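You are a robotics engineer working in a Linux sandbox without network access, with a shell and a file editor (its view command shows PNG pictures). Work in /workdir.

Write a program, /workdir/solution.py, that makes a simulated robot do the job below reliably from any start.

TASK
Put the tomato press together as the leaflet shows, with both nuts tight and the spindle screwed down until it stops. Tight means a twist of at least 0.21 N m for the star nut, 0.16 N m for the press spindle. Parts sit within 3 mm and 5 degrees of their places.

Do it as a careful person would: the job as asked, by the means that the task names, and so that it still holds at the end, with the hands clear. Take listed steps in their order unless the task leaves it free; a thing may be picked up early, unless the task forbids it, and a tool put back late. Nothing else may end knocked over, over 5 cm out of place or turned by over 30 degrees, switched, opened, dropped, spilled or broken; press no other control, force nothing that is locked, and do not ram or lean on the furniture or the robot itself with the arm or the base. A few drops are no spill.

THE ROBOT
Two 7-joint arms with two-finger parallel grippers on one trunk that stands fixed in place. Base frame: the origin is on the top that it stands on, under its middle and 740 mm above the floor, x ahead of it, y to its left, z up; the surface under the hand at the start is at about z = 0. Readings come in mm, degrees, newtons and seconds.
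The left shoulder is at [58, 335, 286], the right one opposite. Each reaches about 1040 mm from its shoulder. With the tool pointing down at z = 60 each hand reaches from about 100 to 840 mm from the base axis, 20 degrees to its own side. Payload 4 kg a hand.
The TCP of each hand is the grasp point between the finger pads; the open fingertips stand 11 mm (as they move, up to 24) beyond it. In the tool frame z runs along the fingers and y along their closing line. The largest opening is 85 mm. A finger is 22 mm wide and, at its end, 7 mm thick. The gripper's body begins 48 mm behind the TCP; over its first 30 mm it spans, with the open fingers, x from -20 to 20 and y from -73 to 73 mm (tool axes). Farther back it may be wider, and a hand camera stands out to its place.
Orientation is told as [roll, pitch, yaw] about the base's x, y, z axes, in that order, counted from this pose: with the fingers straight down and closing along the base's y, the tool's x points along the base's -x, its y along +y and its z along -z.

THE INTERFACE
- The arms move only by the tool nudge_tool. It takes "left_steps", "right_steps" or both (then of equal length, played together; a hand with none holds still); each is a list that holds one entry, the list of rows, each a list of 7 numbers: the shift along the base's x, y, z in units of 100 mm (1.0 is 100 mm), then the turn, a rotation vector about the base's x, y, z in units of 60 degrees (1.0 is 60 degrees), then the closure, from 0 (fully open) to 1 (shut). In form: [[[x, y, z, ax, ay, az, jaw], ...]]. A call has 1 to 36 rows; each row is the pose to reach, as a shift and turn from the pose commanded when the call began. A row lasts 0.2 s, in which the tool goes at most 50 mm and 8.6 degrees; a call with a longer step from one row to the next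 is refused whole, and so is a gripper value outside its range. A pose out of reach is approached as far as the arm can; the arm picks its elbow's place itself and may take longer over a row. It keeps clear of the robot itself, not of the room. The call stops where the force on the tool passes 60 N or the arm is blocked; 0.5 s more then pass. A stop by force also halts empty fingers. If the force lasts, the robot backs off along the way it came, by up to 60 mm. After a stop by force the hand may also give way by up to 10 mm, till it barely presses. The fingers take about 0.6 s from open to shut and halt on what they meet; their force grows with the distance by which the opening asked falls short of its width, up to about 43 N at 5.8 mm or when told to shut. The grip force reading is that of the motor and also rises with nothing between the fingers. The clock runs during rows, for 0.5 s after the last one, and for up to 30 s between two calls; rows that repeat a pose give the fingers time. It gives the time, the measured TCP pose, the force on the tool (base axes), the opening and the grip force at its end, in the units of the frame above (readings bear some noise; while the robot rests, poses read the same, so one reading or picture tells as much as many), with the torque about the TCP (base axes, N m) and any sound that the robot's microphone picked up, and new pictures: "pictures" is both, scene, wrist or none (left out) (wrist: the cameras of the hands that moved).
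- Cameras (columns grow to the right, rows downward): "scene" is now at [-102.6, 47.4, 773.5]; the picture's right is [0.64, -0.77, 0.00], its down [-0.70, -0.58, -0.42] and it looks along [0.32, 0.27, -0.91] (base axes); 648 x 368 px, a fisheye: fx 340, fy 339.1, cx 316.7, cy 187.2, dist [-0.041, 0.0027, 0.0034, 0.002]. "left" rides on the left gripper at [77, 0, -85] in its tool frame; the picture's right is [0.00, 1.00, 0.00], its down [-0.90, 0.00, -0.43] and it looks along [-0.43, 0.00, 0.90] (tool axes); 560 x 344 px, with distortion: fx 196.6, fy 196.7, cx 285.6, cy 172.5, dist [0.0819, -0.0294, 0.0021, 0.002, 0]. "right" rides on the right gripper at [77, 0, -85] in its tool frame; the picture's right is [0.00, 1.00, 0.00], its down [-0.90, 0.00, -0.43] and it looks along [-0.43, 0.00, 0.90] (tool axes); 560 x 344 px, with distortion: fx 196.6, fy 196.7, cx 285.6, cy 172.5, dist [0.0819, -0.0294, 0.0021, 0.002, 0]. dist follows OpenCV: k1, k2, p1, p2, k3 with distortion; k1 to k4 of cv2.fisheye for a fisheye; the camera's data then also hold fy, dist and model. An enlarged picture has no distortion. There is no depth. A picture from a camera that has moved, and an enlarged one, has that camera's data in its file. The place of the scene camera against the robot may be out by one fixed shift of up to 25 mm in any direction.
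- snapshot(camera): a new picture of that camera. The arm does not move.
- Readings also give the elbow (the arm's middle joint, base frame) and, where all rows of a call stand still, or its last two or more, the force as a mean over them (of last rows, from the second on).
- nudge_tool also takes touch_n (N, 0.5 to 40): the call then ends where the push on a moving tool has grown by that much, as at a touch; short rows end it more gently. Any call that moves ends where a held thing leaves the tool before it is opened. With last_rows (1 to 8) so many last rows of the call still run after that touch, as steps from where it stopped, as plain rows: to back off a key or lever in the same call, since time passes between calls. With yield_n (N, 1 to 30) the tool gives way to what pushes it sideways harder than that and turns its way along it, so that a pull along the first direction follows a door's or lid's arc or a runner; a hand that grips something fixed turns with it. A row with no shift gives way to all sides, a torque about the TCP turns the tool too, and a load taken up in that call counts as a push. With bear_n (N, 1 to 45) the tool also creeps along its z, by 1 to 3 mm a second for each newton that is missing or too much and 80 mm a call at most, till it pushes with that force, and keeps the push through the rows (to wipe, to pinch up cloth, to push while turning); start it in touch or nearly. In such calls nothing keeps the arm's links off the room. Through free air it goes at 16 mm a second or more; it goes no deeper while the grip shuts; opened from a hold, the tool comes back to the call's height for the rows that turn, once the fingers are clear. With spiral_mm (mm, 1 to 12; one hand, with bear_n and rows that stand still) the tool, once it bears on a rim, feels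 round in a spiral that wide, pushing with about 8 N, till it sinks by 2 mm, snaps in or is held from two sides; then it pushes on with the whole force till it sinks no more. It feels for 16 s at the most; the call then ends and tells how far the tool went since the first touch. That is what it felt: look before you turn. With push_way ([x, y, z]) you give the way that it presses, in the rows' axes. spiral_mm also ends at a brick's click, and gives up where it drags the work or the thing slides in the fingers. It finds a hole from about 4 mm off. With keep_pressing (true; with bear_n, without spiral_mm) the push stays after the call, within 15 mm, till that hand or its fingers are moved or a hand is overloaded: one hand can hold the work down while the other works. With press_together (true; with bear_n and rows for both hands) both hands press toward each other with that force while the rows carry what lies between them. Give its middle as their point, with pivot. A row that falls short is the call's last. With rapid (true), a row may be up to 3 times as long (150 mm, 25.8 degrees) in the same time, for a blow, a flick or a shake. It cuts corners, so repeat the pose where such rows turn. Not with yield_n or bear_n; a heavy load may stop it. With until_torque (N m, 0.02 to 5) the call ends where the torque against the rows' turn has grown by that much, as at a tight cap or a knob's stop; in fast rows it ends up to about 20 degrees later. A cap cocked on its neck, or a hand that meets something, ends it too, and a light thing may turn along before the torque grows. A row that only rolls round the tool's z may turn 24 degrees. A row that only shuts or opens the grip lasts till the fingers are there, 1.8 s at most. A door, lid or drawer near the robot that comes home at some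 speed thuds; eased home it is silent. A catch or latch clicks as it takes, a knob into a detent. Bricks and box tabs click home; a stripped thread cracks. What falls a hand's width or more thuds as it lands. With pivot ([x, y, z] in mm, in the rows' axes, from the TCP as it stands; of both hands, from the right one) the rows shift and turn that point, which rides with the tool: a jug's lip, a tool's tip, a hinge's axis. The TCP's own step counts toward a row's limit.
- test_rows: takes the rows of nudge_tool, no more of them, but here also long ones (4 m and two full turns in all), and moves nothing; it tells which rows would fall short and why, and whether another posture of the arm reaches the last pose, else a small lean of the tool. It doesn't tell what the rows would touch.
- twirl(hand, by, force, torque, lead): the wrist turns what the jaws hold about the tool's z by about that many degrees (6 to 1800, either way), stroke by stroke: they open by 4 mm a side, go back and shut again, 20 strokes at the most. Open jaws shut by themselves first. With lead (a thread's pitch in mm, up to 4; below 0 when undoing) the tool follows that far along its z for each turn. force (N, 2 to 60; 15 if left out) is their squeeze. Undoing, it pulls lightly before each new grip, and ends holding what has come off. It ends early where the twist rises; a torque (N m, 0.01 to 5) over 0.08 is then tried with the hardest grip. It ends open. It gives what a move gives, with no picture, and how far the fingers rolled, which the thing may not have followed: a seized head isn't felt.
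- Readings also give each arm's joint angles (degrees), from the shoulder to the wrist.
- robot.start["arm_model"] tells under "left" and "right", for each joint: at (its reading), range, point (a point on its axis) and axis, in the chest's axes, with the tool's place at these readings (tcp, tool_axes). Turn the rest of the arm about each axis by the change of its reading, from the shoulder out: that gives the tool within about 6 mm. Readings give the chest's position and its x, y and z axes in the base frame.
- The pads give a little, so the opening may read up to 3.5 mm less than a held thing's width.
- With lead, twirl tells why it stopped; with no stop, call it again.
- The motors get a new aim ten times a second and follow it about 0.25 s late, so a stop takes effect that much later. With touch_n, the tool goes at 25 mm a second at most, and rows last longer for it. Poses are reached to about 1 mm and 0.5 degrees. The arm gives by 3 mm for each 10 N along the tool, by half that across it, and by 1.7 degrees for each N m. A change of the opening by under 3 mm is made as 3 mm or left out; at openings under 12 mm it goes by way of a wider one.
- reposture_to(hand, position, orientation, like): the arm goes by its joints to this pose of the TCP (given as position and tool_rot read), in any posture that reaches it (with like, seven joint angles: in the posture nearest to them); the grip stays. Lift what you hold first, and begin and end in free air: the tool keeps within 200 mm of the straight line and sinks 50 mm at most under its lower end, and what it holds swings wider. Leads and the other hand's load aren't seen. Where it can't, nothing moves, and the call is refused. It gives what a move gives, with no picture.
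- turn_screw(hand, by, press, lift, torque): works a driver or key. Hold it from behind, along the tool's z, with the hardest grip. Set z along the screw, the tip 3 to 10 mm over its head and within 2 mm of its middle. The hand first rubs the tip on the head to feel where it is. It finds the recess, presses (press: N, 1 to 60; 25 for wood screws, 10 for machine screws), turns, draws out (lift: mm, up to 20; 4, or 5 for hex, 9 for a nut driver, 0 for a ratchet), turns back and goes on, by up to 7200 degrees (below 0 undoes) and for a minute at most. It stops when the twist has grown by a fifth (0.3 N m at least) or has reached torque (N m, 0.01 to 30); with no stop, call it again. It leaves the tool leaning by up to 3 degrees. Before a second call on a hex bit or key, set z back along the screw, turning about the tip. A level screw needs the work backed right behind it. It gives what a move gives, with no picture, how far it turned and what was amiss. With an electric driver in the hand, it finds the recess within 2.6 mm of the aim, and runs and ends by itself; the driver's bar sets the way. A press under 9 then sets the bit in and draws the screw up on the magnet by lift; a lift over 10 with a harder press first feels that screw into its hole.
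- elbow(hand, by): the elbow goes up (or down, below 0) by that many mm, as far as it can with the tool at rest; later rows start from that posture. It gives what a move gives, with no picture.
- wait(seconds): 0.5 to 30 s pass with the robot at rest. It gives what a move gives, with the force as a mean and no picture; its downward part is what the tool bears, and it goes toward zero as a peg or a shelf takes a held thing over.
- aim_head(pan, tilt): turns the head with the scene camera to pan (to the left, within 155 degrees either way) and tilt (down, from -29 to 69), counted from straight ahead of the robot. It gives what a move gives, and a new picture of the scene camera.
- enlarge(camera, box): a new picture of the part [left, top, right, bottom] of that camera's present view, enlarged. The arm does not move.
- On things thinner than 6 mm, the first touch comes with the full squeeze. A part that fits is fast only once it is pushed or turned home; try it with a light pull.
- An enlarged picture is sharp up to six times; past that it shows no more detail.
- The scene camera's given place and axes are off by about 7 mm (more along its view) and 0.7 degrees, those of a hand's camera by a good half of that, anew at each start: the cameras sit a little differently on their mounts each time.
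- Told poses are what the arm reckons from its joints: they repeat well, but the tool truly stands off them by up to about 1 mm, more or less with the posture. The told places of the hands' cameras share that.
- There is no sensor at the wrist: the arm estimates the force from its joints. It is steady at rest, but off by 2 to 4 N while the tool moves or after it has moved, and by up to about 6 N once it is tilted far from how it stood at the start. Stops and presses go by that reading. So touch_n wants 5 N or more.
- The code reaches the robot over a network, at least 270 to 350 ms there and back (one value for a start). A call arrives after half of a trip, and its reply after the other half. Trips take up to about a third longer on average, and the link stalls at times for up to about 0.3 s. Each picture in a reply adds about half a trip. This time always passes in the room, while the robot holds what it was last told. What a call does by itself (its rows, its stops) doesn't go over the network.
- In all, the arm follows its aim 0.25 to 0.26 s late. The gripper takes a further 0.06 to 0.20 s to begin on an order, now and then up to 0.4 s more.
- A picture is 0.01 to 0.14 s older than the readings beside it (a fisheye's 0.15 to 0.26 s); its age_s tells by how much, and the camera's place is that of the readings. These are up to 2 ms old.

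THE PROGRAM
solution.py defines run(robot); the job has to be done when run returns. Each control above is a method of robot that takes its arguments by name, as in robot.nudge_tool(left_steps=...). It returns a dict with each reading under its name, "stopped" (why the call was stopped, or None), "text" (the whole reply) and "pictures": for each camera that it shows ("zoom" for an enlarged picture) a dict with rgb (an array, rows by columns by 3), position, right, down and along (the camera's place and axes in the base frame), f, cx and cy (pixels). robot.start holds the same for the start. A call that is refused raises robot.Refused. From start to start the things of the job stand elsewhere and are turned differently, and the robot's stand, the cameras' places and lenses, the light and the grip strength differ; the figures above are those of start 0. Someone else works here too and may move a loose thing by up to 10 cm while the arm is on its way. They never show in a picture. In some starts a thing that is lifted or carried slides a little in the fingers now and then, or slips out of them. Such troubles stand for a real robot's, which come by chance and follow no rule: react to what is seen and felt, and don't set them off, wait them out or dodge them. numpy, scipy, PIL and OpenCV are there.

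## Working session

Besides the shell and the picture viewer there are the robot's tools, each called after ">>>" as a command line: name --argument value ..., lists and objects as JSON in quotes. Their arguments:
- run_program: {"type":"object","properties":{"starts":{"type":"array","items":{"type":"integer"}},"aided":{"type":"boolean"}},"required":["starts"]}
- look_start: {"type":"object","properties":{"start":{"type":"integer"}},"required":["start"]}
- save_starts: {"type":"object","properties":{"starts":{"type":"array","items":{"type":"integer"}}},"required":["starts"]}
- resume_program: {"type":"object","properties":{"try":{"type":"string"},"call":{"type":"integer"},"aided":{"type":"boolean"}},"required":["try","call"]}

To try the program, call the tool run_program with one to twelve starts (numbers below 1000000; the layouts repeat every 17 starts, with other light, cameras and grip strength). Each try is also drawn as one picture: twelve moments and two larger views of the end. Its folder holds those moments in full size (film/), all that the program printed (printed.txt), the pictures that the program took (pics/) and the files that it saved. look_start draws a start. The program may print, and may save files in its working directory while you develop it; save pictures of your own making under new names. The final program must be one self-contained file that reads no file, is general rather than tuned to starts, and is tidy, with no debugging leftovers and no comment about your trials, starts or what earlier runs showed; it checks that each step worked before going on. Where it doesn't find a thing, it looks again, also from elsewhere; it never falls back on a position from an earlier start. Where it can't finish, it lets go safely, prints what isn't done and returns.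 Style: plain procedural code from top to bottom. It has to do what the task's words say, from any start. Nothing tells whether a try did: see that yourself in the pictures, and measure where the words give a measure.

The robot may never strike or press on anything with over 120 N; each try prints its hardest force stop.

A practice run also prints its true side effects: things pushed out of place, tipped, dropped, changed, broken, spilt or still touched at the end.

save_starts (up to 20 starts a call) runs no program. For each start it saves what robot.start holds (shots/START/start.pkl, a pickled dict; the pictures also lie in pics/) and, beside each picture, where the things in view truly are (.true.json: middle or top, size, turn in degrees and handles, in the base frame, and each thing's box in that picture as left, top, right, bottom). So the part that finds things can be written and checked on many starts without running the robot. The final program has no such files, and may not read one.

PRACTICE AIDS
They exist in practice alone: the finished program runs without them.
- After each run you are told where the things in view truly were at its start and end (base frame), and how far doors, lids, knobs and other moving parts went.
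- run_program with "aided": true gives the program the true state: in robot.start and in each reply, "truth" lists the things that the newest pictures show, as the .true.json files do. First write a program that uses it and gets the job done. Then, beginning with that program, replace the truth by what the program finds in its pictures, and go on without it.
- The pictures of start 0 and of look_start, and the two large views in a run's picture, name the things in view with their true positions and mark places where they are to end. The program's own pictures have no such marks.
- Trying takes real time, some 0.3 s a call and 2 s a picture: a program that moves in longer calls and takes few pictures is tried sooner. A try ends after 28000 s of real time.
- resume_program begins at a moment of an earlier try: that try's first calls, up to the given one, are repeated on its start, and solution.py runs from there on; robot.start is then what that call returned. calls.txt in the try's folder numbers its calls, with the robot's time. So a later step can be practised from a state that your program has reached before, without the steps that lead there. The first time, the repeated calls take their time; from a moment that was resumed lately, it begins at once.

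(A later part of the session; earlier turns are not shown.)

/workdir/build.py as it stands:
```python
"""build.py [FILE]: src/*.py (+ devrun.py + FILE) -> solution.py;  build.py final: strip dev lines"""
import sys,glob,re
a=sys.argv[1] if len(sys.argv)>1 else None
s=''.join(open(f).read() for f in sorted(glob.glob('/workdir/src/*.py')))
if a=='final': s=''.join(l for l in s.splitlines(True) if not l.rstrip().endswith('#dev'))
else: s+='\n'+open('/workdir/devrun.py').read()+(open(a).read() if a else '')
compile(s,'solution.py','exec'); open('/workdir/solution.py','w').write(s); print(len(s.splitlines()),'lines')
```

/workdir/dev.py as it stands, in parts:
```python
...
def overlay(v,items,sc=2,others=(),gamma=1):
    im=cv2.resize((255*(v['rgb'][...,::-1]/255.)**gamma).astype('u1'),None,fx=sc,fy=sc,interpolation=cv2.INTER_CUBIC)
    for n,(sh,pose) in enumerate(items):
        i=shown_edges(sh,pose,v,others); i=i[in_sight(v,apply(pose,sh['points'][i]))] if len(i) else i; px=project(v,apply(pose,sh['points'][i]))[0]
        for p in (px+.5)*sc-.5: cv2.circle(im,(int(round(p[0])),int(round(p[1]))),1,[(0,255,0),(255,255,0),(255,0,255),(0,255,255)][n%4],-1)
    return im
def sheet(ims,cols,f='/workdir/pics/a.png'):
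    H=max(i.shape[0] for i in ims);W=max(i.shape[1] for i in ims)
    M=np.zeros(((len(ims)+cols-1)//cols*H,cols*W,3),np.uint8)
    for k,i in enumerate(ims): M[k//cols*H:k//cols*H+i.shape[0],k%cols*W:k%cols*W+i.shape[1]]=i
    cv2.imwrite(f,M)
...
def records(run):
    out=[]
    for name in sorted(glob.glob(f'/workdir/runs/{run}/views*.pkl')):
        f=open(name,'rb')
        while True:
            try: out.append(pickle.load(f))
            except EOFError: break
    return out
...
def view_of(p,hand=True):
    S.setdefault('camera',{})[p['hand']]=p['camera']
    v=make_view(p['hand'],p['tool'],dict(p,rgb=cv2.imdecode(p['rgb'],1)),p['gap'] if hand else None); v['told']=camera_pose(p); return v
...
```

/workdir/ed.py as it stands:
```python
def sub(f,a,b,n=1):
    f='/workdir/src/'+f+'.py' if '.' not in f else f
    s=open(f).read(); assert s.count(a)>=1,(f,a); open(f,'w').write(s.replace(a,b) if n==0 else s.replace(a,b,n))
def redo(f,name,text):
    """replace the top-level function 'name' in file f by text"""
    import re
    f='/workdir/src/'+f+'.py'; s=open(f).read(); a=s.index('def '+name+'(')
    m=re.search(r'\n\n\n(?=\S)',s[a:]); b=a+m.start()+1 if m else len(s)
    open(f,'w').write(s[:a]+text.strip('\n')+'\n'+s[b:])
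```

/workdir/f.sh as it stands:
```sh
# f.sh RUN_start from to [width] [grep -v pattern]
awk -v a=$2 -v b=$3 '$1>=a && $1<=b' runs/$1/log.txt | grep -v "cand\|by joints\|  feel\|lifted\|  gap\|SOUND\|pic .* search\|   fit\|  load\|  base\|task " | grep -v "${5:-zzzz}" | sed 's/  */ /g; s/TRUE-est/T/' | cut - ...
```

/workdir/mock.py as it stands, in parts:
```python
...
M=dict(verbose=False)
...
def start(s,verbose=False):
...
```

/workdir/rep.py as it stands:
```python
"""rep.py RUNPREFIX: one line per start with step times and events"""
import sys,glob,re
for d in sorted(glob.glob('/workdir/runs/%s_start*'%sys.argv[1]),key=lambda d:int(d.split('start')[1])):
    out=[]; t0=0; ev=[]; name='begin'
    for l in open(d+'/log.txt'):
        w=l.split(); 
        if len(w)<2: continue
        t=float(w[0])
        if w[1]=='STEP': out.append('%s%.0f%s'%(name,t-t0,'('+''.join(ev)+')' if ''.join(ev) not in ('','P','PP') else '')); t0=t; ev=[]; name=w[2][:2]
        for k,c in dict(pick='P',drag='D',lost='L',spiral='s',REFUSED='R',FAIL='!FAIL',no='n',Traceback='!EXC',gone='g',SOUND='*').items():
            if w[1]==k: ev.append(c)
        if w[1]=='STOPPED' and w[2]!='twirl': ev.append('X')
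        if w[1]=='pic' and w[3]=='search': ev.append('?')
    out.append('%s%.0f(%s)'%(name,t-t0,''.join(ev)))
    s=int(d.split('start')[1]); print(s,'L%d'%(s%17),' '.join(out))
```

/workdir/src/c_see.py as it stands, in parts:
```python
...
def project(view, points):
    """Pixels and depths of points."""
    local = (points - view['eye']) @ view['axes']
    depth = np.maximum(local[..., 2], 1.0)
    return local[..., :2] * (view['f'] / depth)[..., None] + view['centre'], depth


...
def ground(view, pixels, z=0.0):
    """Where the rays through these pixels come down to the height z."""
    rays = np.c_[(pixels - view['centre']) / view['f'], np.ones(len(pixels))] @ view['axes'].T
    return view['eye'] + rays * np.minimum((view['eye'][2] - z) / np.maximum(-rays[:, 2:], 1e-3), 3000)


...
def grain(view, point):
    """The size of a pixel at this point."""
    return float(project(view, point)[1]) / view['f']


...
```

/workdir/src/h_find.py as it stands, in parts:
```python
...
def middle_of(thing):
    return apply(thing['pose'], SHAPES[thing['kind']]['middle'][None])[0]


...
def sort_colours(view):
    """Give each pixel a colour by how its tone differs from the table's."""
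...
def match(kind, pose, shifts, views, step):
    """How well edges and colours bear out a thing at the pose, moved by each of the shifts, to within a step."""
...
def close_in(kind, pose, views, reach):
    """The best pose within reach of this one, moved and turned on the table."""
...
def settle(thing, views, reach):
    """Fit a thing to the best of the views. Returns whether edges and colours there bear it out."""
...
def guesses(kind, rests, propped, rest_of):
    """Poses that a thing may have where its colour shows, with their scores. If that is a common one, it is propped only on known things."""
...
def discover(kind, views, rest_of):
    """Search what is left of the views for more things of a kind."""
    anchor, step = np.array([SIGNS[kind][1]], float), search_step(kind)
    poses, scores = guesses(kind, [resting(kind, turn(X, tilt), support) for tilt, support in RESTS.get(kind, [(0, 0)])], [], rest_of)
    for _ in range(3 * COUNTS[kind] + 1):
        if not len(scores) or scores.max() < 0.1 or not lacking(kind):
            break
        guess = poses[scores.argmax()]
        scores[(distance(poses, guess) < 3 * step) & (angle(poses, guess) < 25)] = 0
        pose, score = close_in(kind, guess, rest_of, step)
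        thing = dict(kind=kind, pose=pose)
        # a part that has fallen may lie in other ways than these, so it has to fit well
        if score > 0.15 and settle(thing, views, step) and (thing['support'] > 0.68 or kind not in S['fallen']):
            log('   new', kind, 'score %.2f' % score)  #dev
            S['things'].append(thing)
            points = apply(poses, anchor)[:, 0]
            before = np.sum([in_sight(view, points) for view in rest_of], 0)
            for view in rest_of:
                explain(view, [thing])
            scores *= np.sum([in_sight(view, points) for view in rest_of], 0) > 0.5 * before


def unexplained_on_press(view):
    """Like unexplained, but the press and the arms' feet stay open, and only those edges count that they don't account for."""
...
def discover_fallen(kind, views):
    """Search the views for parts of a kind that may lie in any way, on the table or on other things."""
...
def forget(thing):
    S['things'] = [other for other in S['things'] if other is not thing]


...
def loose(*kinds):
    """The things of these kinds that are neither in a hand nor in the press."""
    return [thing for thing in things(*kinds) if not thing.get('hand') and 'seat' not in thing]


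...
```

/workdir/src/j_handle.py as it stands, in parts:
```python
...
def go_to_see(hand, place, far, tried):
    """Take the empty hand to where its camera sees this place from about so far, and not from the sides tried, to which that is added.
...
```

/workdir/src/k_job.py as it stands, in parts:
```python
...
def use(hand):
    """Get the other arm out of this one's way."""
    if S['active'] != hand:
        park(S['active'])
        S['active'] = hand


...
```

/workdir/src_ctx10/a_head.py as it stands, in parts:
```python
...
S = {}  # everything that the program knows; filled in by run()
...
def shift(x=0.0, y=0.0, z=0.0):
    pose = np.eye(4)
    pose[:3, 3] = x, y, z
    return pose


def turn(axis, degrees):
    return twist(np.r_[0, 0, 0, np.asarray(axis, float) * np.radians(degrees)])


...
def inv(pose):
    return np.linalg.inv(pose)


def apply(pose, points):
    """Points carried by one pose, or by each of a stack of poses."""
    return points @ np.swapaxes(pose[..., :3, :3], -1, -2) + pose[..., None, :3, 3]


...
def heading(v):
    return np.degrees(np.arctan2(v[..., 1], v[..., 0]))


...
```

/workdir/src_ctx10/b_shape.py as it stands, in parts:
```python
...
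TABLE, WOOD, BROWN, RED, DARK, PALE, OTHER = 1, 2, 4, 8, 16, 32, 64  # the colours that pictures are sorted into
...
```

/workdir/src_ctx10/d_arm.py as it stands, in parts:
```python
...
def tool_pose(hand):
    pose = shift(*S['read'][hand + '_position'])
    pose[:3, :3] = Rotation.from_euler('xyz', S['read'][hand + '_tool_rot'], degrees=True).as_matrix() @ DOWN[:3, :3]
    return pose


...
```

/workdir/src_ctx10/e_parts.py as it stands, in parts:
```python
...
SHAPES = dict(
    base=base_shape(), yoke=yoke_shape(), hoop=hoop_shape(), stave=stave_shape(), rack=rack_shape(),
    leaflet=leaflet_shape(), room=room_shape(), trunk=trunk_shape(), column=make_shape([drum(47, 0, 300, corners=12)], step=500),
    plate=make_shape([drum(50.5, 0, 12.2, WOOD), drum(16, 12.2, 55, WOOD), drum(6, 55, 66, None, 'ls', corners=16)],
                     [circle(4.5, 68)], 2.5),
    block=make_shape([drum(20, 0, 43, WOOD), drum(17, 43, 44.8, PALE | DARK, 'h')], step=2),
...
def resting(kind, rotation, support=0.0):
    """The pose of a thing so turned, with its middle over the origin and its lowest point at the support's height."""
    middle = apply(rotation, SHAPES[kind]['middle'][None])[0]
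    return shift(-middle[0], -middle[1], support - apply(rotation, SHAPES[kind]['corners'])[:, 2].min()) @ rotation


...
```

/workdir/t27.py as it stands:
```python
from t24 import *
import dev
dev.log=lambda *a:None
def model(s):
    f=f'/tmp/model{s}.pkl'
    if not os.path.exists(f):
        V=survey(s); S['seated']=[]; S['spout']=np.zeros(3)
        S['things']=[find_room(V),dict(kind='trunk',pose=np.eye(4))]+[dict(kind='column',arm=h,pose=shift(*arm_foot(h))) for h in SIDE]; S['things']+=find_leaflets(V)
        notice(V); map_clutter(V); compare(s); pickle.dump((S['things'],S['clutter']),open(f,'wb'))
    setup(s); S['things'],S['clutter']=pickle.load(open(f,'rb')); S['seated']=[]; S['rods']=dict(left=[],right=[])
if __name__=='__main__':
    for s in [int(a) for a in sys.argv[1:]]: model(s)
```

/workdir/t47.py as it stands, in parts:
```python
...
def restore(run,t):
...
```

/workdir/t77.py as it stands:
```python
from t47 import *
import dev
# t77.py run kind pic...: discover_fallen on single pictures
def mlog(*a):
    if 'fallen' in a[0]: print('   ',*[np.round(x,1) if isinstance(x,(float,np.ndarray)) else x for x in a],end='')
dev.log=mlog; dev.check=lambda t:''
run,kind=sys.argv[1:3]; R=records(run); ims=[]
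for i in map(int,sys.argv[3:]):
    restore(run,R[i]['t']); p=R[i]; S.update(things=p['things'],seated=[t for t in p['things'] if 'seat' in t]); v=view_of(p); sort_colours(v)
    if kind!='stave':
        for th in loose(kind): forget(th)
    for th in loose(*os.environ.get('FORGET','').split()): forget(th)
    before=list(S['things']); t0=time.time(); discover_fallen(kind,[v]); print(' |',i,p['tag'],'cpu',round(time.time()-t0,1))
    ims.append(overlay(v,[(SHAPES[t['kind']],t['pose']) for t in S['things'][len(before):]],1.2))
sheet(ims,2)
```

```bash
cd /workdir; cat > tt.py <<'EOF'
from mock import *
import sys
for s,hand,pl in ((4,'left',(-65,180)),(4,'right',(-100,-115)),(4,'right',(-5,-122)),(4,'right',(14,-101)),(4,'left',(14,-101)),(4,'left',(100,10)),(4,'left',(140,330)),(4,'left',(400,400)),(0,'left',(240,1120)),(0,'left',(720,500)),(0,'left',(-60,420))):
    start(s); use(hand); tried=[]; P=np.r_[pl,0.]; out=[]; t0=time.time()
    for far in (320,320,320,420):
        t=M['t']; ok=go_to_see(hand,P,far,tried); C=tool_pose(hand)@S['camera'][hand]; l=apply(inv(C),P[None])[0]
        out.append('%s d%.0f px(%.0f,%.0f) el%.0f az%.0f %.0fs'%(int(ok),np.linalg.norm(l),*(196*l[:2]/l[2]),np.degrees(np.arcsin(tried[-1][2])),heading(tried[-1]),M['t']-t) if ok else 'NO')
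    print(s,hand,pl,' | '.join(out),'cpu',round(time.time()-t0,1))
EOF
python3 tt.py
```

```text
4 left (-65, 180) 1 d332 px(-0,-26) el72 az-130 11s | 1 d340 px(-3,-15) el70 az139 5s | 1 d335 px(-24,-24) el70 az-29 9s | 1 d459 px(-35,-32) el60 az-174 9s cpu 0.8
4 right (-100, -115) 1 d329 px(34,-42) el73 az175 14s | 1 d326 px(-5,-39) el76 az11 9s | 1 d330 px(-0,-42) el69 az-92 15s | 1 d467 px(18,-9) el60 az-162 2s cpu 0.7
4 right (-5, -122) 1 d330 px(28,-37) el73 az148 13s | 1 d338 px(-12,-17) el69 az31 9s | 1 d338 px(-13,-18) el69 az-141 12s | 1 d446 px(22,-18) el69 az-9 15s cpu 0.8
4 right (14, -101) 1 d324 px(-7,-46) el77 az37 10s | 1 d337 px(20,-21) el70 az-174 12s | 1 d340 px(5,-13) el68 az-17 15s | 1 d474 px(-4,-8) el59 az37 2s cpu 0.8
4 left (14, -101) 1 d342 px(55,-39) el75 az-3 4s | 1 d337 px(56,-49) el62 az-49 2s | 1 d360 px(-19,4) el59 az34 4s | 1 d456 px(-19,-97) el69 az82 7s cpu 0.8
4 left (100, 10) 1 d330 px(0,-30) el73 az-83 4s | 1 d328 px(13,-36) el75 az41 4s | 1 d367 px(-13,-11) el60 az-20 2s | 1 d440 px(-14,-49) el68 az123 15s cpu 0.9
4 left (140, 330) 1 d358 px(-16,-62) el63 az8 6s | 1 d371 px(-27,-37) el59 az58 2s | 1 d371 px(27,-37) el59 az-58 11s | 1 d482 px(22,-33) el60 az-97 5s cpu 0.9
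4 left (400, 400) 1 d323 px(0,-45) el77 az12 3s | 1 d332 px(-27,-31) el72 az-124 4s | 1 d332 px(27,-31) el72 az147 8s | 1 d450 px(15,-24) el64 az67 2s cpu 0.8
0 left (240, 1120) 1 d359 px(0,-19) el74 az-103 7s | 1 d350 px(-4,-43) el58 az-80 4s | 1 d350 px(4,-43) el58 az-126 8s | 1 d493 px(22,15) el60 az-160 2s cpu 0.8
0 left (720, 500) 1 d356 px(0,-67) el73 az-166 4s | 1 d386 px(-0,-84) el88 az14 3s | 1 d346 px(0,-44) el59 az-141 6s | 1 d471 px(13,13) el64 az111 12s cpu 0.7
0 left (-60, 420) 1 d337 px(-17,-36) el71 az101 12s | 1 d337 px(17,-36) el71 az-175 8s | 1 d351 px(-0,-40) el52 az143 4s | 1 d459 px(24,-21) el66 az47 5s cpu 0.8
```

```bash
cd /workdir; python3 t77.py 022_start103 yoke 205 206; cp pics/a.png pics/b1.png; python3 t77.py 022_start102 spindle 340 341 342 343; cp pics/a.png pics/b2.png;  python3 t77.py 022_start104 nut 286 287 288 289; python3 t77.py 022_start102 nut 332 333; cat > tt.py <<'EOF'
import cv2,numpy as np
a=[cv2.imread('pics/b%d.png'%i) for i in (1,2)]
cv2.imwrite('pics/a.png',np.vstack(a))
EOF
python3 tt.py
```

```text
       fallen yoke [419.3 465.   39.7] 167.2 0.78 0.28  | 205 hunt cpu 39.6
       fallen yoke [418.4 465.7  40.3] 167.3 0.90 0.38  | 206 hunt cpu 44.1
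 | 340 hunt cpu 9.5
 | 341 hunt cpu 8.6
 | 342 hunt cpu 10.6
 | 343 hunt cpu 7.3
       fallen nut [261.5 167.7  13.7] 54.0 0.78 0.15  | 286 examine cpu 3.3
       fallen nut [261.8 167.3  13.7] 54.0 0.88 0.29  | 287 examine cpu 2.3
 | 288 examine cpu 2.7
       fallen nut [261.4 166.6  13.7] 54.0 0.84 0.41  | 289 examine cpu 2.3
       fallen nut [397.1 141.8  14.3] 90.0 0.72 0.25  | 332 examine cpu 1.6
       fallen nut [396.2 141.9  14.3] 90.0 0.84 0.39  | 333 examine cpu 1.6
```

View /workdir/pics/a.png

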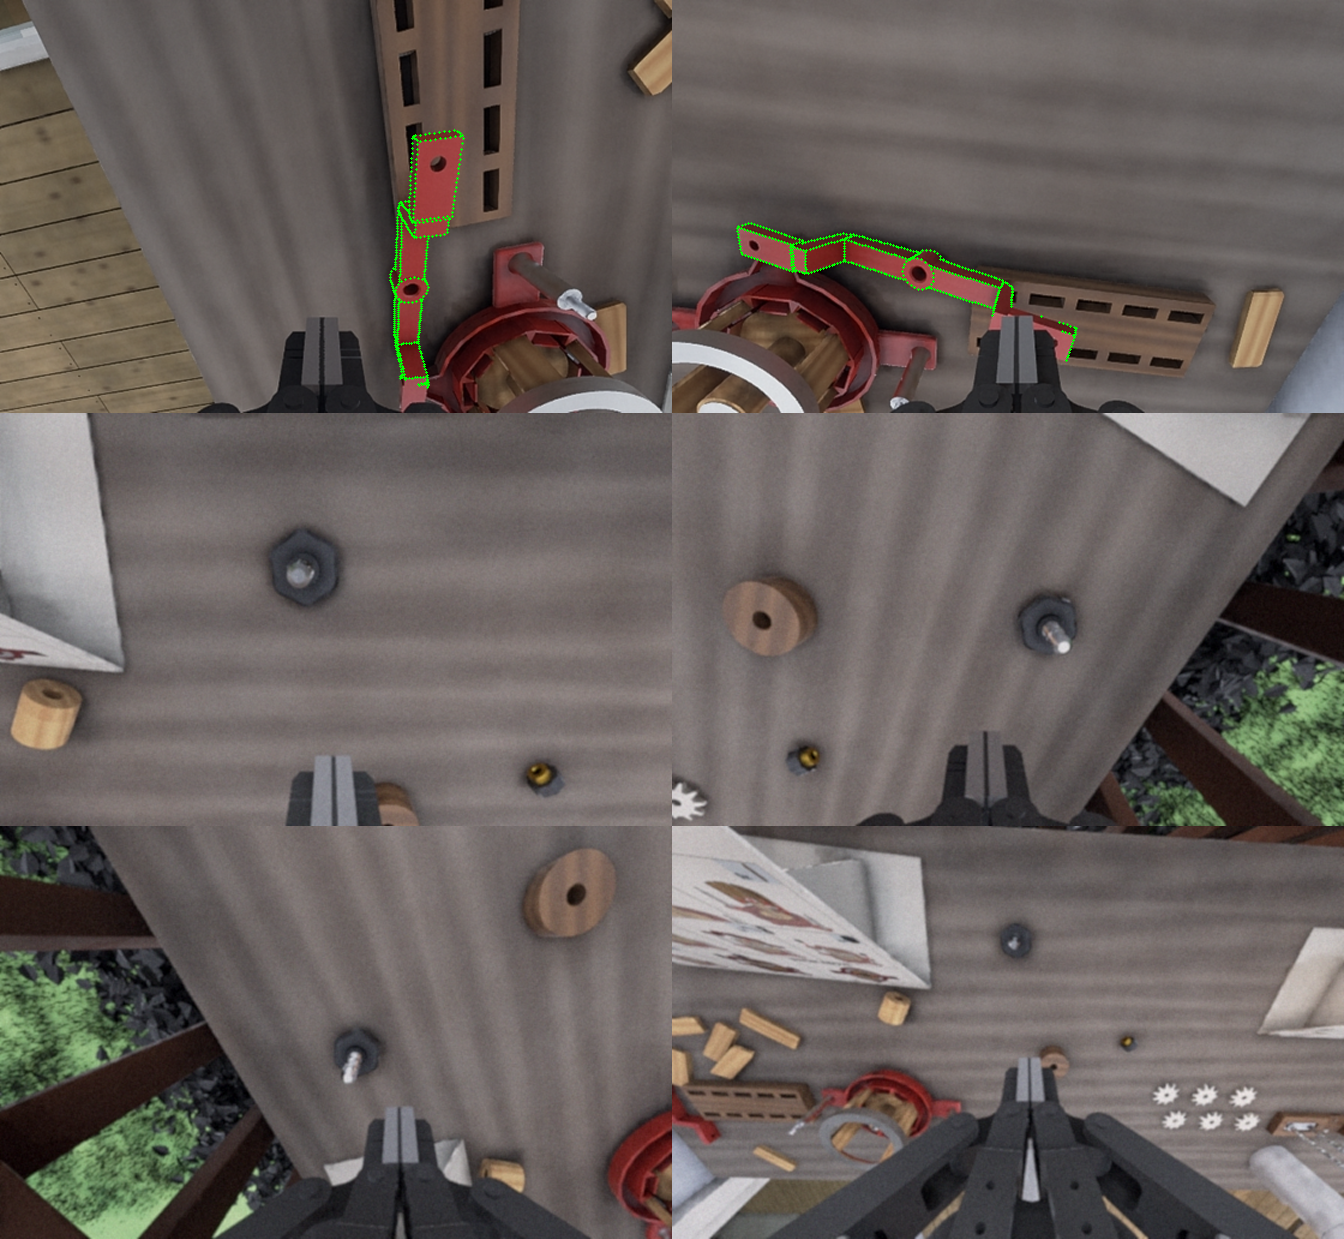

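```bash
cd /workdir; cat > tt.py <<'EOF'
from t47 import *
import dev
def mlog(*a):
    if 'fit' in a[0] and 'tilt 1' in a[3] and float(a[3].split()[1])>150: print('   ',*[np.round(x,1) if isinstance(x,(float,np.ndarray)) else x for x in a])
dev.log=mlog; dev.check=lambda t:''
R=records('022_start102'); ims=[]
for i in (340,341,342):
    restore('022_start102',R[i]['t']); p=R[i]; S.update(things=p['things'],seated=[t for t in p['things'] if 'seat' in t]); v=view_of(p); sort_colours(v)
    print(i,[(t['kind'],middle_of(t).round().tolist()) for t in loose('spindle','nut')])
    for th in loose('spindle'): forget(th)
    rest=unexplained_on_press(v)
    poses,scores=guesses('spindle',[resting('spindle',turn(X,180))],[],[rest]); n=scores.argmax(); print(len(scores),scores.max(),poses[n][:3,3])
    th=dict(kind='spindle',pose=close_in('spindle',poses[n],[rest],3.7)[0],fallen=True); print(settle(th,[v],3.7),match('spindle',th['pose'],np.zeros((1,3)),[rest],1.5))
    im=overlay(v,[(SHAPES['spindle'],th['pose'])],1.0); ims+= [im, np.dstack([(v['colour']==DARK)*255,rest['open']*80,(v['colour']==TABLE)*100]).astype('u1')]
sheet(ims,2)
EOF
python3 tt.py
```

```text
340 [('nut', [495.0, 361.0, 11.0])]
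685 0.4444607843137255 [569.8 366.3  74. ]
       fit spindle [573.9 369.7  37. ] tilt 180.0 blur 0.97 support 0.43 shown 1.00 own 1.00 bare 0.00
True [0.33]
341 [('nut', [584.0, 373.0, 11.0])]
214 0.25163398692810457 [573.5 373.7  74. ]
       fit spindle [571.3 373.5  37. ] tilt 180.0 blur 12.07 support 0.70 shown 0.31 own 0.75 bare 0.25
True [0.22]
342 [('nut', [584.0, 373.0, 11.0])]
514 0.17669467787114845 [577.2 362.6  74. ]
       fit spindle [571.6 366.9  37. ] tilt 180.0 blur 24.81 support 0.73 shown 0.18 own 1.00 bare 0.00
False [0.]
```

View /workdir/pics/a.png

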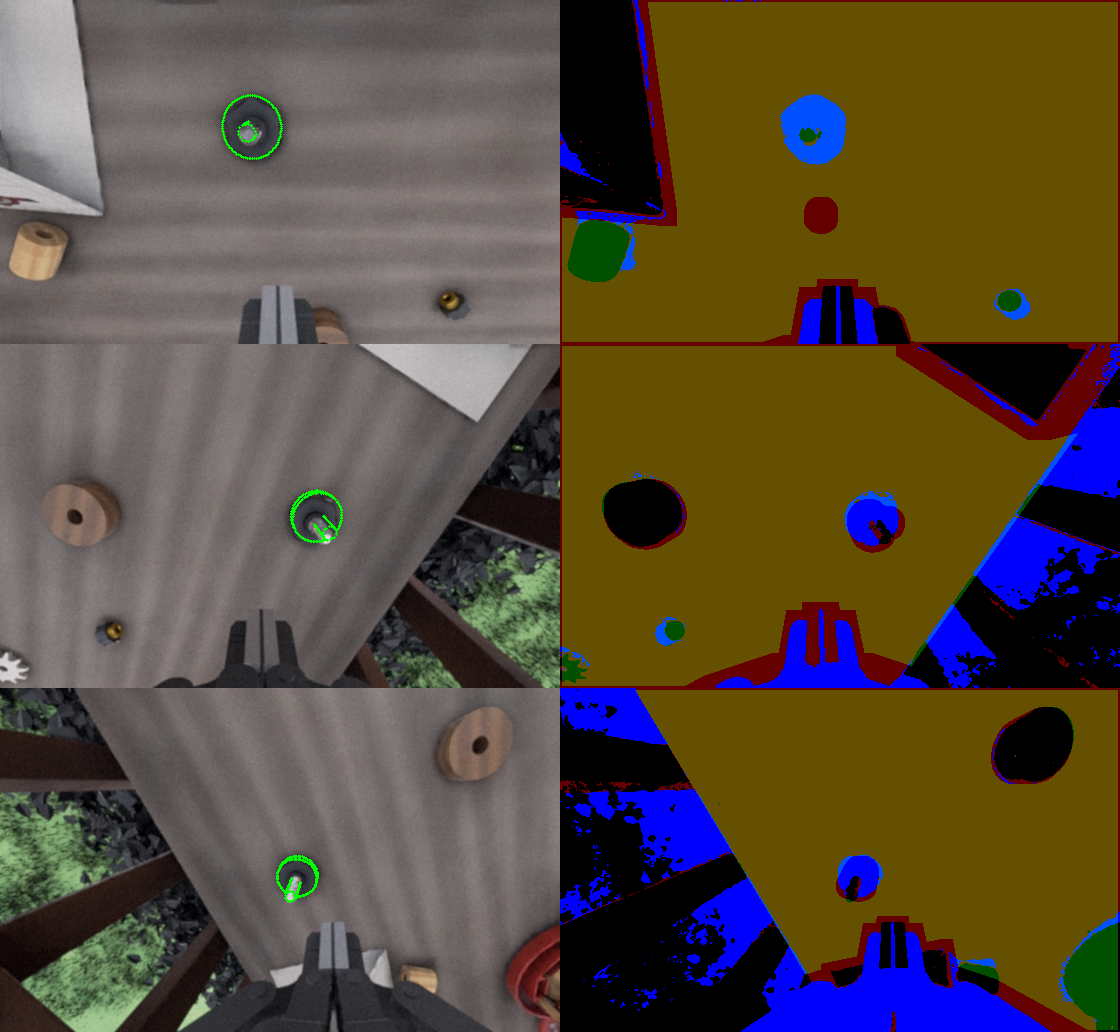

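```bash
cd /workdir; FORGET=nut python3 t77.py 022_start102 spindle 340 341 342 343;  python3 t77.py 022_start102 nut 340 341 343; python3 rep.py 022 | grep -A0 "start101\|101" | head -5; sh f.sh 022_start101 1815 1960 190 'cand\|pic \|task' | grep -v " fit .*support 0.[0-5]" | head -50
```

```text
 | 340 hunt cpu 10.0
 | 341 hunt cpu 7.7
 | 342 hunt cpu 8.4
 | 343 hunt cpu 9.6
       fallen nut [584.2 367.   14.3] 90.0 0.61 0.15  | 340 hunt cpu 2.0
 | 341 hunt cpu 2.7
 | 343 hunt cpu 2.9
101 L16 begin57 pl76(PLP*L) bl112(g?????PP) st78(P*LP) st129(P*LPP) st161(P*LPP) st130(PLPP) ho194(PLP*LPLPXLP) yo241(PLggP*LPLPgPP) nu315(P*LgPLP) nu295(????????????????????????????????????????g??????????g??????????????????????????????g!FAIL) sp377(P*Lggggg??????????ggg?????????????????????????P*LgP*L!FAIL)
1824 TEST DROP spindle [288.1 69.4 269.5] lean 21.3
1826 lost spindle 0.0
1828 new spindle score 0.21
1840 gone spindle [ 60.8 171.4 17.9] shown 1.00 own 0.71 bare 0.07
1840 new spindle score 0.15
1843 gone spindle [ 99.7 117. 17.9] shown 0.79 own 0.67 bare 0.33
1843 new spindle score 0.17
1848 gone spindle [ 59.4 172.2 17.9] shown 1.00 own 0.64 bare 0.07
1848 new spindle score 0.17
1851 gone spindle [ 95.3 117.2 17.9] shown 0.79 own 0.80 bare 0.13
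1851 new spindle score 0.16
1856 gone spindle [ 57.7 170.4 17.9] shown 1.00 own 0.64 bare 0.07
1856 new nut score 0.26
1861 fallen spindle [ 68.3 161.2 37. ] 180.0 0.84 0.22 
1897 ghost spindle [ 68.3 161.2 37. ]
1901 new spindle score 0.17
1909 gone spindle [ 66.7 143.1 17.9] shown 1.00 own 0.89 bare 0.06
1909 new spindle score 0.19
1930 gone spindle [ 56.5 150.9 17.9] shown 1.00 own 0.64 bare 0.07
1930 gone nut [ 77.1 144.7 11. ] shown 1.00 own 0.69 bare 0.31
1930 new nut score 0.21
```

```bash
cd /workdir; cat > tt.py <<'EOF'
from t47 import *
import dev
L=[]
def mlog(*a): L.append(' '.join(str(np.round(x,1) if isinstance(x,(float,np.ndarray)) else x) for x in a))
dev.log=mlog; dev.check=lambda t:''
ims=[]
def go(run,i,kind,near):
    R=records(run); restore(run,R[i]['t']); p=R[i]; S.update(things=p['things'],seated=[t for t in p['things'] if 'seat' in t],fallen={kind}); v=view_of(p); sort_colours(v)
    for th in loose('spindle','nut'): forget(th)
    L.clear(); discover_fallen(kind,[v]); print(run,i,len([l for l in L if 'cand' in l]))
    for a,b in zip(L[:-1],L[1:]):
        if 'cand' in b and 'tilt 180' in a: print('  ',a,b)
    rest=unexplained_on_press(v)
    th=dict(kind=kind,pose=close_in(kind,shift(*near)@resting(kind,turn(X,180)),[rest],8)[0],fallen=True); L.clear(); settle(th,[v],3.7);settle(th,[v],1.8); print('  direct',L[-1],match(kind,th['pose'],np.zeros((1,3)),[rest],1.5))
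    P=middle_of(th); im=overlay(v,[(SHAPES[kind],th['pose'])],3.0); c=(3*project(v,P[None])[0][0]).astype(int); r=int(3*1.5*SHAPES[kind]['radius']/grain(v,P))
    ims.append(cv2.resize(np.pad(im,((200,200),(200,200),(0,0)))[c[1]-r+200:c[1]+r+200,c[0]-r+200:c[0]+r+200],(330,330)))
for i in (340,341,342): go('022_start102',i,'spindle',(571,370))
R=records('022_start101'); I=[i for i,p in enumerate(R) if 1826<p['t']<1862]; 
for i in I[:3]: go('022_start101',i,'spindle',(68,161))
v=view_of(records('022_start102')[340]); q=ground(v,np.array([[452.,302]]),7)[0]; print(q)
for i in (340,341): go('022_start102',i,'nut',q[:2])
sheet(ims,4)
EOF
python3 tt.py
```

```text
022_start102 340 30
      fit spindle [573.9 369.7  37. ] tilt 180.0 blur 0.97 support 0.43 shown 1.00 own 1.00 bare 0.00       cand 0.0
      fit spindle [578.3 365.6  37. ] tilt 180.0 blur 0.96 support 0.28 shown 1.00 own 0.82 bare 0.00       cand 0.0
      fit spindle [573.3 370.2  37. ] tilt 180.0 blur 0.97 support 0.41 shown 1.00 own 1.00 bare 0.00       cand 0.0
      fit spindle [573.9 369.7  37. ] tilt 180.0 blur 0.97 support 0.44 shown 1.00 own 1.00 bare 0.00       cand 0.0
      fit spindle [567.1 355.8  37. ] tilt 180.0 blur 0.98 support 0.28 shown 1.00 own 0.82 bare 0.09       cand 0.0
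  direct    fit spindle [573.  368.1  37. ] tilt 180.0 blur 0.97 support 0.41 shown 1.00 own 1.00 bare 0.00 [0.36]
022_start102 341 30
      fit spindle [569.9 369.5  37. ] tilt 180.0 blur 24.72 support 0.79 shown 0.21 own 1.00 bare 0.00       cand 20.1
      fit spindle [567.  371.6  37. ] tilt 180.0 blur 7.71 support 0.75 shown 0.38 own 1.00 bare 0.00       cand 18.7
      fit spindle [576.7 367.6  37. ] tilt 180.0 blur 15.93 support 0.67 shown 0.27 own 1.00 bare 0.00       cand 0.0
      fit spindle [569.7 359.1  37. ] tilt 180.0 blur 1.30 support 0.52 shown 0.08 own 1.00 bare 0.00       cand 0.0
      fit spindle [569.6 369.2  37. ] tilt 180.0 blur 21.54 support 0.79 shown 0.23 own 1.00 bare 0.00       cand 0.0
      fit spindle [566.8 358.1  37. ] tilt 180.0 blur 1.56 support 0.38 shown 0.23 own 0.67 bare 0.33       cand 0.0
      fit spindle [561.2 360.3  37. ] tilt 180.0 blur 1.29 support 0.39 shown 0.33 own 0.75 bare 0.25       cand 0.0
      fit spindle [565.  367.9  37. ] tilt 180.0 blur 1.28 support 0.55 shown 0.09 own 1.00 bare 0.00       cand 0.0
      fit spindle [574.9 366.9  37. ] tilt 180.0 blur 21.69 support 0.63 shown 0.15 own 1.00 bare 0.00       cand 0.0
      fit spindle [567.5 371.7  37. ] tilt 180.0 blur 10.38 support 0.71 shown 0.31 own 0.75 bare 0.25       cand 0.0
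  direct    fit spindle [569.5 369.5  37. ] tilt 180.0 blur 12.08 support 0.78 shown 0.23 own 1.00 bare 0.00 [0.]
022_start102 342 30
      fit spindle [566.5 365.   37. ] tilt 180.0 blur 1.58 support 0.56 shown 0.13 own 1.00 bare 0.00       cand 0.0
      fit spindle [574.1 360.2  37. ] tilt 180.0 blur 8.05 support 0.64 shown 0.41 own 0.86 bare 0.14       cand 3.5
      fit spindle [575.9 363.3  37. ] tilt 180.0 blur 1.63 support 0.63 shown 0.41 own 0.86 bare 0.14       cand 2.4
      fit spindle [572.8 359.7  37. ] tilt 180.0 blur 6.32 support 0.58 shown 0.40 own 0.83 bare 0.17       cand 0.0
      fit spindle [564.9 369.7  37. ] tilt 180.0 blur 1.29 support 0.62 shown 0.20 own 1.00 bare 0.00       cand 0.0
      fit spindle [570.  365.2  37. ] tilt 180.0 blur 1.91 support 0.63 shown 0.18 own 1.00 bare 0.00       cand 0.0
      fit spindle [574.  360.1  37. ] tilt 180.0 blur 8.04 support 0.63 shown 0.41 own 0.86 bare 0.14       cand 2.4
      fit spindle [563.7 363.7  37. ] tilt 180.0 blur 1.55 support 0.54 shown 0.33 own 0.60 bare 0.40       cand 0.0
      fit spindle [560.8 357.3  37. ] tilt 180.0 blur 4.82 support 0.56 shown 0.53 own 0.75 bare 0.25       cand 0.0
      fit spindle [560.8 357.2  37. ] tilt 180.0 blur 1.90 support 0.57 shown 0.53 own 0.75 bare 0.25       cand 0.0
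      fit spindle [571.8 367.4  37. ] tilt 180.0 blur 24.81 support 0.75 shown 0.18 own 1.00 bare 0.00       cand 0.0
      fit spindle [554.5 360.4  37. ] tilt 180.0 blur 1.52 support 0.38 shown 0.57 own 0.75 bare 0.25       cand 0.0
      fit spindle [259.7 571.9  37. ] tilt 180.0 blur 1.73 support 0.59 shown 0.42 own 0.25 bare 0.25       cand 0.0
      fit spindle [242.8 572.2  37. ] tilt 180.0 blur 2.01 support 0.60 shown 0.21 own 0.50 bare 0.00       cand 0.0
      fit spindle [563.2 363.   37. ] tilt 180.0 blur 8.64 support 0.56 shown 0.40 own 0.67 bare 0.33       cand 0.0
      fit spindle [461.6 572.3  37. ] tilt 180.0 blur 1.86 support 0.64 shown 0.37 own 0.14 bare 0.29       cand 0.0
      fit spindle [243.8 571.9  37. ] tilt 180.0 blur 2.24 support 0.54 shown 0.16 own 0.33 bare 0.00       cand 0.0
      fit spindle [259.6 571.9  37. ] tilt 180.0 blur 1.55 support 0.62 shown 0.42 own 0.12 bare 0.25       cand 0.0
      fit spindle [574.5 372.7  37. ] tilt 180.0 blur 1.77 support 0.67 shown 0.00 own 0.00 bare 0.00       cand 0.0
      fit spindle [445.9 589.8  37. ] tilt 180.0 blur 5.95 support 0.71 shown 0.26 own 0.20 bare 0.00       cand 0.0
      fit spindle [447.7 580.7  37. ] tilt 180.0 blur 4.91 support 0.71 shown 0.37 own 0.29 bare 0.14       cand 0.0
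      fit spindle [477.3 566.1  37. ] tilt 180.0 blur 2.44 support 0.72 shown 0.26 own 0.40 bare 0.20       cand 0.0
  direct    fit spindle [571.7 367.4  37. ] tilt 180.0 blur 44.20 support 0.75 shown 0.18 own 1.00 bare 0.00 [0.]
022_start101 271 30
      fit spindle [ 67.8 161.4  37. ] tilt 180.0 blur 10.44 support 0.98 shown 0.38 own 1.00 bare 0.00       cand 31.1
      fit spindle [ 70.7 169.4  37. ] tilt 180.0 blur 26.86 support 0.69 shown 0.24 own 1.00 bare 0.00       cand 13.5
      fit spindle [ 56.8 166.7  37. ] tilt 180.0 blur 18.78 support 0.80 shown 0.19 own 1.00 bare 0.00       cand 0.0
      fit spindle [ -3.9 -90.4  37. ] tilt 180.0 blur 1.22 support 0.27 shown 0.62 own 0.08 bare 0.62       cand 0.0
      fit spindle [ 67.8 161.4  37. ] tilt 180.0 blur 10.42 support 0.98 shown 0.38 own 1.00 bare 0.00       cand 31.1
      fit spindle [  4.  -87.6  37. ] tilt 180.0 blur 1.22 support 0.27 shown 0.71 own 0.20 bare 0.60       cand 0.0
      fit spindle [  6.9 -82.1  37. ] tilt 180.0 blur 1.37 support 0.17 shown 0.74 own 0.14 bare 0.71       cand 0.0
      fit spindle [  9.6 -90.4  37. ] tilt 180.0 blur 1.36 support 0.28 shown 0.71 own 0.20 bare 0.53       cand 0.0
      fit spindle [ 67.8 161.4  37. ] tilt 180.0 blur 21.78 support 0.99 shown 0.38 own 1.00 bare 0.00       cand 31.1
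      fit spindle [  -9.1 -103.5   37. ] tilt 180.0 blur 1.01 support 0.37 shown 0.48 own 0.00 bare 0.60       cand 0.0
      fit spindle [ -4.  -85.5  37. ] tilt 180.0 blur 1.17 support 0.32 shown 0.68 own 0.15 bare 0.62       cand 0.0
      fit spindle [ 17.4 -74.8  37. ] tilt 180.0 blur 1.37 support 0.19 shown 0.74 own 0.29 bare 0.71       cand 0.0
  direct    fit spindle [ 67.8 161.4  37. ] tilt 180.0 blur 10.44 support 0.98 shown 0.38 own 1.00 bare 0.00 [0.32]
022_start101 272 30
      fit spindle [ 67.3 159.8  37. ] tilt 180.0 blur 1.61 support 0.93 shown 0.74 own 0.93 bare 0.00       cand 32.0
      fit spindle [ 62.2 164.   37. ] tilt 180.0 blur 1.64 support 0.71 shown 0.74 own 0.93 bare 0.00       cand 18.1
      fit spindle [ 54.7 158.7  37. ] tilt 180.0 blur 1.63 support 0.38 shown 0.74 own 0.57 bare 0.29       cand 0.0
      fit spindle [ 72.9 153.4  37. ] tilt 180.0 blur 1.58 support 0.63 shown 0.74 own 0.79 bare 0.21       cand 7.5
      fit spindle [ 67.3 159.8  37. ] tilt 180.0 blur 1.61 support 0.93 shown 0.74 own 0.93 bare 0.00       cand 32.0
      fit spindle [ 55.1 172.   37. ] tilt 180.0 blur 1.70 support 0.53 shown 0.74 own 0.71 bare 0.29       cand 0.0
      fit spindle [ 61.1 147.7  37. ] tilt 180.0 blur 1.83 support 0.26 shown 0.68 own 0.62 bare 0.31       cand 0.0
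      fit spindle [ 72.4 170.9  37. ] tilt 180.0 blur 1.72 support 0.39 shown 0.76 own 0.62 bare 0.23       cand 0.0
  direct    fit spindle [ 67.3 159.9  37. ] tilt 180.0 blur 1.61 support 0.98 shown 0.74 own 0.93 bare 0.00 [0.]
022_start101 273 30
      fit spindle [ 67.9 159.7  37. ] tilt 180.0 blur 0.99 support 0.94 shown 0.68 own 1.00 bare 0.00       cand 40.1
      fit spindle [ 61.3 170.8  37. ] tilt 180.0 blur 1.05 support 0.48 shown 0.68 own 0.92 bare 0.08       cand 0.0
      fit spindle [ 74.7 151.4  37. ] tilt 180.0 blur 0.95 support 0.62 shown 0.68 own 0.69 bare 0.31       cand 7.2
      fit spindle [ 55.  173.4  37. ] tilt 180.0 blur 1.08 support 0.52 shown 0.68 own 0.77 bare 0.23       cand 0.0
      fit spindle [ 67.9 159.7  37. ] tilt 180.0 blur 0.99 support 0.94 shown 0.68 own 1.00 bare 0.00       cand 39.8
      fit spindle [ 59.  155.7  37. ] tilt 180.0 blur 1.01 support 0.27 shown 0.68 own 0.69 bare 0.23       cand 0.0
      fit spindle [ 71.6 168.2  37. ] tilt 180.0 blur 1.02 support 0.27 shown 0.68 own 0.77 bare 0.15       cand 0.0
  direct    fit spindle [ 67.8 159.7  37. ] tilt 180.0 blur 0.99 support 0.99 shown 0.68 own 1.00 bare 0.00 [0.]
[394.6  138.47   7.  ]
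022_start102 340 30
  direct    fit nut [400.2 144.7  11. ] tilt 180.0 blur 1.60 support 0.47 shown 0.89 own 0.31 bare 0.25 [0.06]
022_start102 341 30
      fit nut [563.  378.6  11. ] tilt 180.0 blur 7.50 support 0.68 shown 0.40 own 0.83 bare 0.00       cand 8.6
      fit nut [572.  381.5  11. ] tilt 180.0 blur 6.22 support 0.51 shown 0.44 own 0.71 bare 0.00       cand 0.0
      fit nut [571.9 381.5  11. ] tilt 180.0 blur 6.22 support 0.46 shown 0.50 own 0.75 bare 0.00       cand 0.0
      fit nut [562.7 382.3  11. ] tilt 180.0 blur 1.30 support 0.55 shown 0.47 own 0.57 bare 0.14       cand 0.0
      fit nut [558.5 376.5  11. ] tilt 180.0 blur 1.78 support 0.51 shown 0.33 own 0.60 bare 0.20       cand 0.0
      fit nut [575.4 378.7  11. ] tilt 180.0 blur 6.26 support 0.52 shown 0.44 own 0.71 bare 0.00       cand 0.0
      fit nut [573.1 378.7  11. ] tilt 180.0 blur 12.25 support 0.53 shown 0.31 own 0.80 bare 0.00       cand 0.0
      fit nut [562.1 382.4  11. ] tilt 180.0 blur 1.50 support 0.56 shown 0.53 own 0.62 bare 0.00       cand 0.0
      fit nut [578.3 379.   11. ] tilt 180.0 blur 9.56 support 0.55 shown 0.35 own 0.67 bare 0.00       cand 0.0
  direct    fit nut [387.2 140.9  11. ] tilt 180.0 blur 1.79 support 0.46 shown 0.89 own 0.12 bare 0.24 [0.02]
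```

View /workdir/pics/a.png

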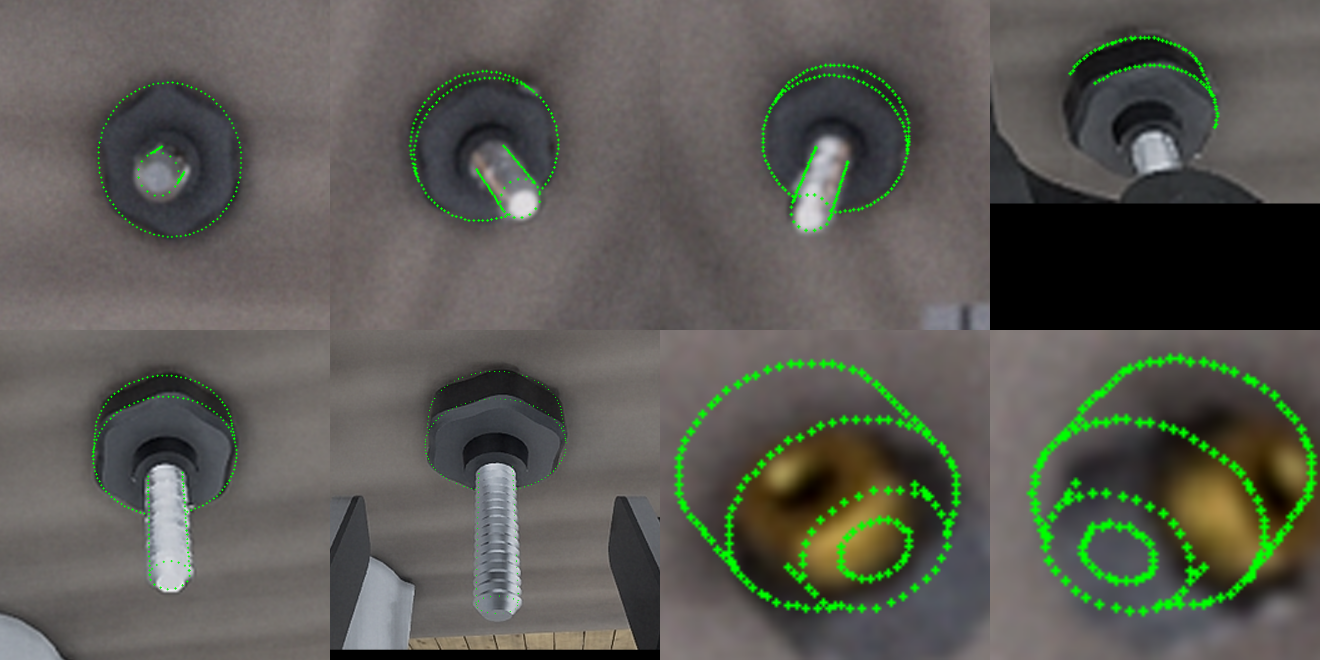

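```bash
cd /workdir; cat > tt.py <<'EOF'
from t47 import *
R=records('022_start102')
for i in (340,341,342):
    print(i,[(t['kind'],middle_of(t).round().tolist(),round(t.get('support',0),2)) for t in R[i]['things'] if np.linalg.norm(middle_of(t)[:2]-[571,370])<120])
EOF
python3 tt.py; grep -h " new " runs/022_start*/log.txt | awk '$1>80{print $3}' | sort | uniq -c
```

```text
340 [('nut', [495.0, 361.0, 11.0], np.float64(0.57))]
341 [('block', [567.0, 366.0, 22.0], np.float64(0.41)), ('nut', [584.0, 373.0, 11.0], np.float64(0.55))]
342 [('block', [567.0, 366.0, 22.0], np.float64(0.41)), ('nut', [584.0, 373.0, 11.0], np.float64(0.55))]
     10 block
      2 holder
      1 hoop
     18 nut
     10 plate
     16 spindle
     13 stave
     14 yoke
```

```bash
cd /workdir; cat > /tmp/e.py <<'EOF'
from ed import *
sub('h_find','''        # a part that has fallen may lie in other ways than these, so it has to fit well
        if score > 0.15 and settle(thing, views, step) and (thing['support'] > 0.68 or kind not in S['fallen']):''','''        # what has fallen may lie in any way and look like something else, so from then on a find has to fit well
        if score > 0.15 and settle(thing, views, step) and (thing['support'] > 0.66 or not S['fallen']):''')
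EOF
PYTHONPATH=/workdir python3 /tmp/e.py; python3 build.py x4.py; FORGET="nut block" python3 t77.py 022_start102 spindle 340 341 342 343;  FORGET="block" python3 t77.py 022_start102 nut 340 341 342 343; cat x6.py; cat x4.py
```

```text
2465 lines
 | 340 hunt cpu 8.0
       fallen spindle [569.8 369.6  37. ] 180.0 0.77 0.27  | 341 hunt cpu 7.7
       fallen spindle [571.8 367.7  37. ] 180.0 0.76 0.16  | 342 hunt cpu 7.1
       fallen spindle [572.8 368.6  37. ] 180.0 0.64 0.21  | 343 hunt cpu 8.3
       fallen nut [584.2 367.   14.3] 90.0 0.61 0.15  | 340 hunt cpu 1.8
 | 341 hunt cpu 1.8
 | 342 hunt cpu 2.1
 | 343 hunt cpu 2.2
class Late(BaseException): pass
_command=command
LIMIT=3300
RNG=np.random.default_rng(int(time.time()*1000)%2**31)
DROPS={}
SLIP={}
def slip_now(hand):
    log('  TEST DROP',S['held'][hand]['kind'],tool_pose(hand)[:3,3],'lean',lean(tool_pose(hand)))
    SLIP.clear()
    _command('nudge_tool',**{hand+'_steps':[[[0,0,0,0,0,0,1.0]]*2]})
    return 'stopped in test'
def command(name,**k):
    if S['read']['t']>LIMIT: raise Late()
    hand=SLIP.get('hand')
    if hand and S['held'][hand]:
        wide=float(np.clip(1-(S['held'][hand]['width']+12)/85,0,1))
        if name=='reposture_to':
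            _command('nudge_tool',**{hand+'_steps':[[[0,0,0,0,0,0,wide]]*3]})
            return slip_now(hand)
        if name=='nudge_tool' and hand+'_steps' in k:
            rows=k[hand+'_steps'][0]
            if SLIP['rows']<len(rows) or 'touch_n' in k:
                n=0 if 'touch_n' in k else SLIP['rows']
                rows=[list(r) for r in (rows+rows[-1:]*3)[:min(n+3,36)]] if 'touch_n' not in k else [[0]*7 for _ in range(3)]
                for r in rows[n:]: r[6]=wide
                _command('nudge_tool',**{hand+'_steps':[rows]})
                return slip_now(hand)
            SLIP['rows']-=len(rows)
    return _command(name,**k)
_pick=pick
def pick(plan):
    kind=plan['thing']['kind']; SLIP.clear()
    if DROPS.get(kind,0)>0 and RNG.random()<0.75:
        SLIP.update(hand=plan['hand'],rows=int(RNG.integers(2,19)))
    return _pick(plan)
_lose=lose
def lose(hand,thing):
    DROPS[thing['kind']]=DROPS.get(thing['kind'],0)-1
    _lose(hand,thing)
def run(robot):
    import traceback
    try:
        begin(robot)
        for kind,place in JOB:
            if kind=='stave' and place not in (0,3,5,8): continue
            DROPS[kind]=dict(stave=1,nut=2).get(kind,3)
            log('STEP',kind,place,'cpu',round(time.process_time()))
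            try: ok=do_step(kind,place)
            except Exception: log(traceback.format_exc()); ok=False
            if not ok:
                print('FAIL',kind,place); log('FAIL',kind,place)
                if S['held']['left'] or S['held']['right']: break
        park(S['active'])
    except Late: print('late')
class Late(BaseException): pass
_command=command
def command(name,**k):
    if S['read']['t']>LIMIT: raise Late()
    return _command(name,**k)
LIMIT=2500
def run(robot):
    import traceback
    try:
        begin(robot)
        for kind,place in JOB:
            log('STEP',kind,place,'cpu',round(time.process_time()))
            try: ok=do_step(kind,place)
            except Exception: log(traceback.format_exc()); ok=False
            if not ok:
                print('FAIL',kind,place); log('FAIL',kind,place)
                if S['held']['left'] or S['held']['right'] or kind=='yoke': break
        park(S['active'])
    except Late: print('late')
```

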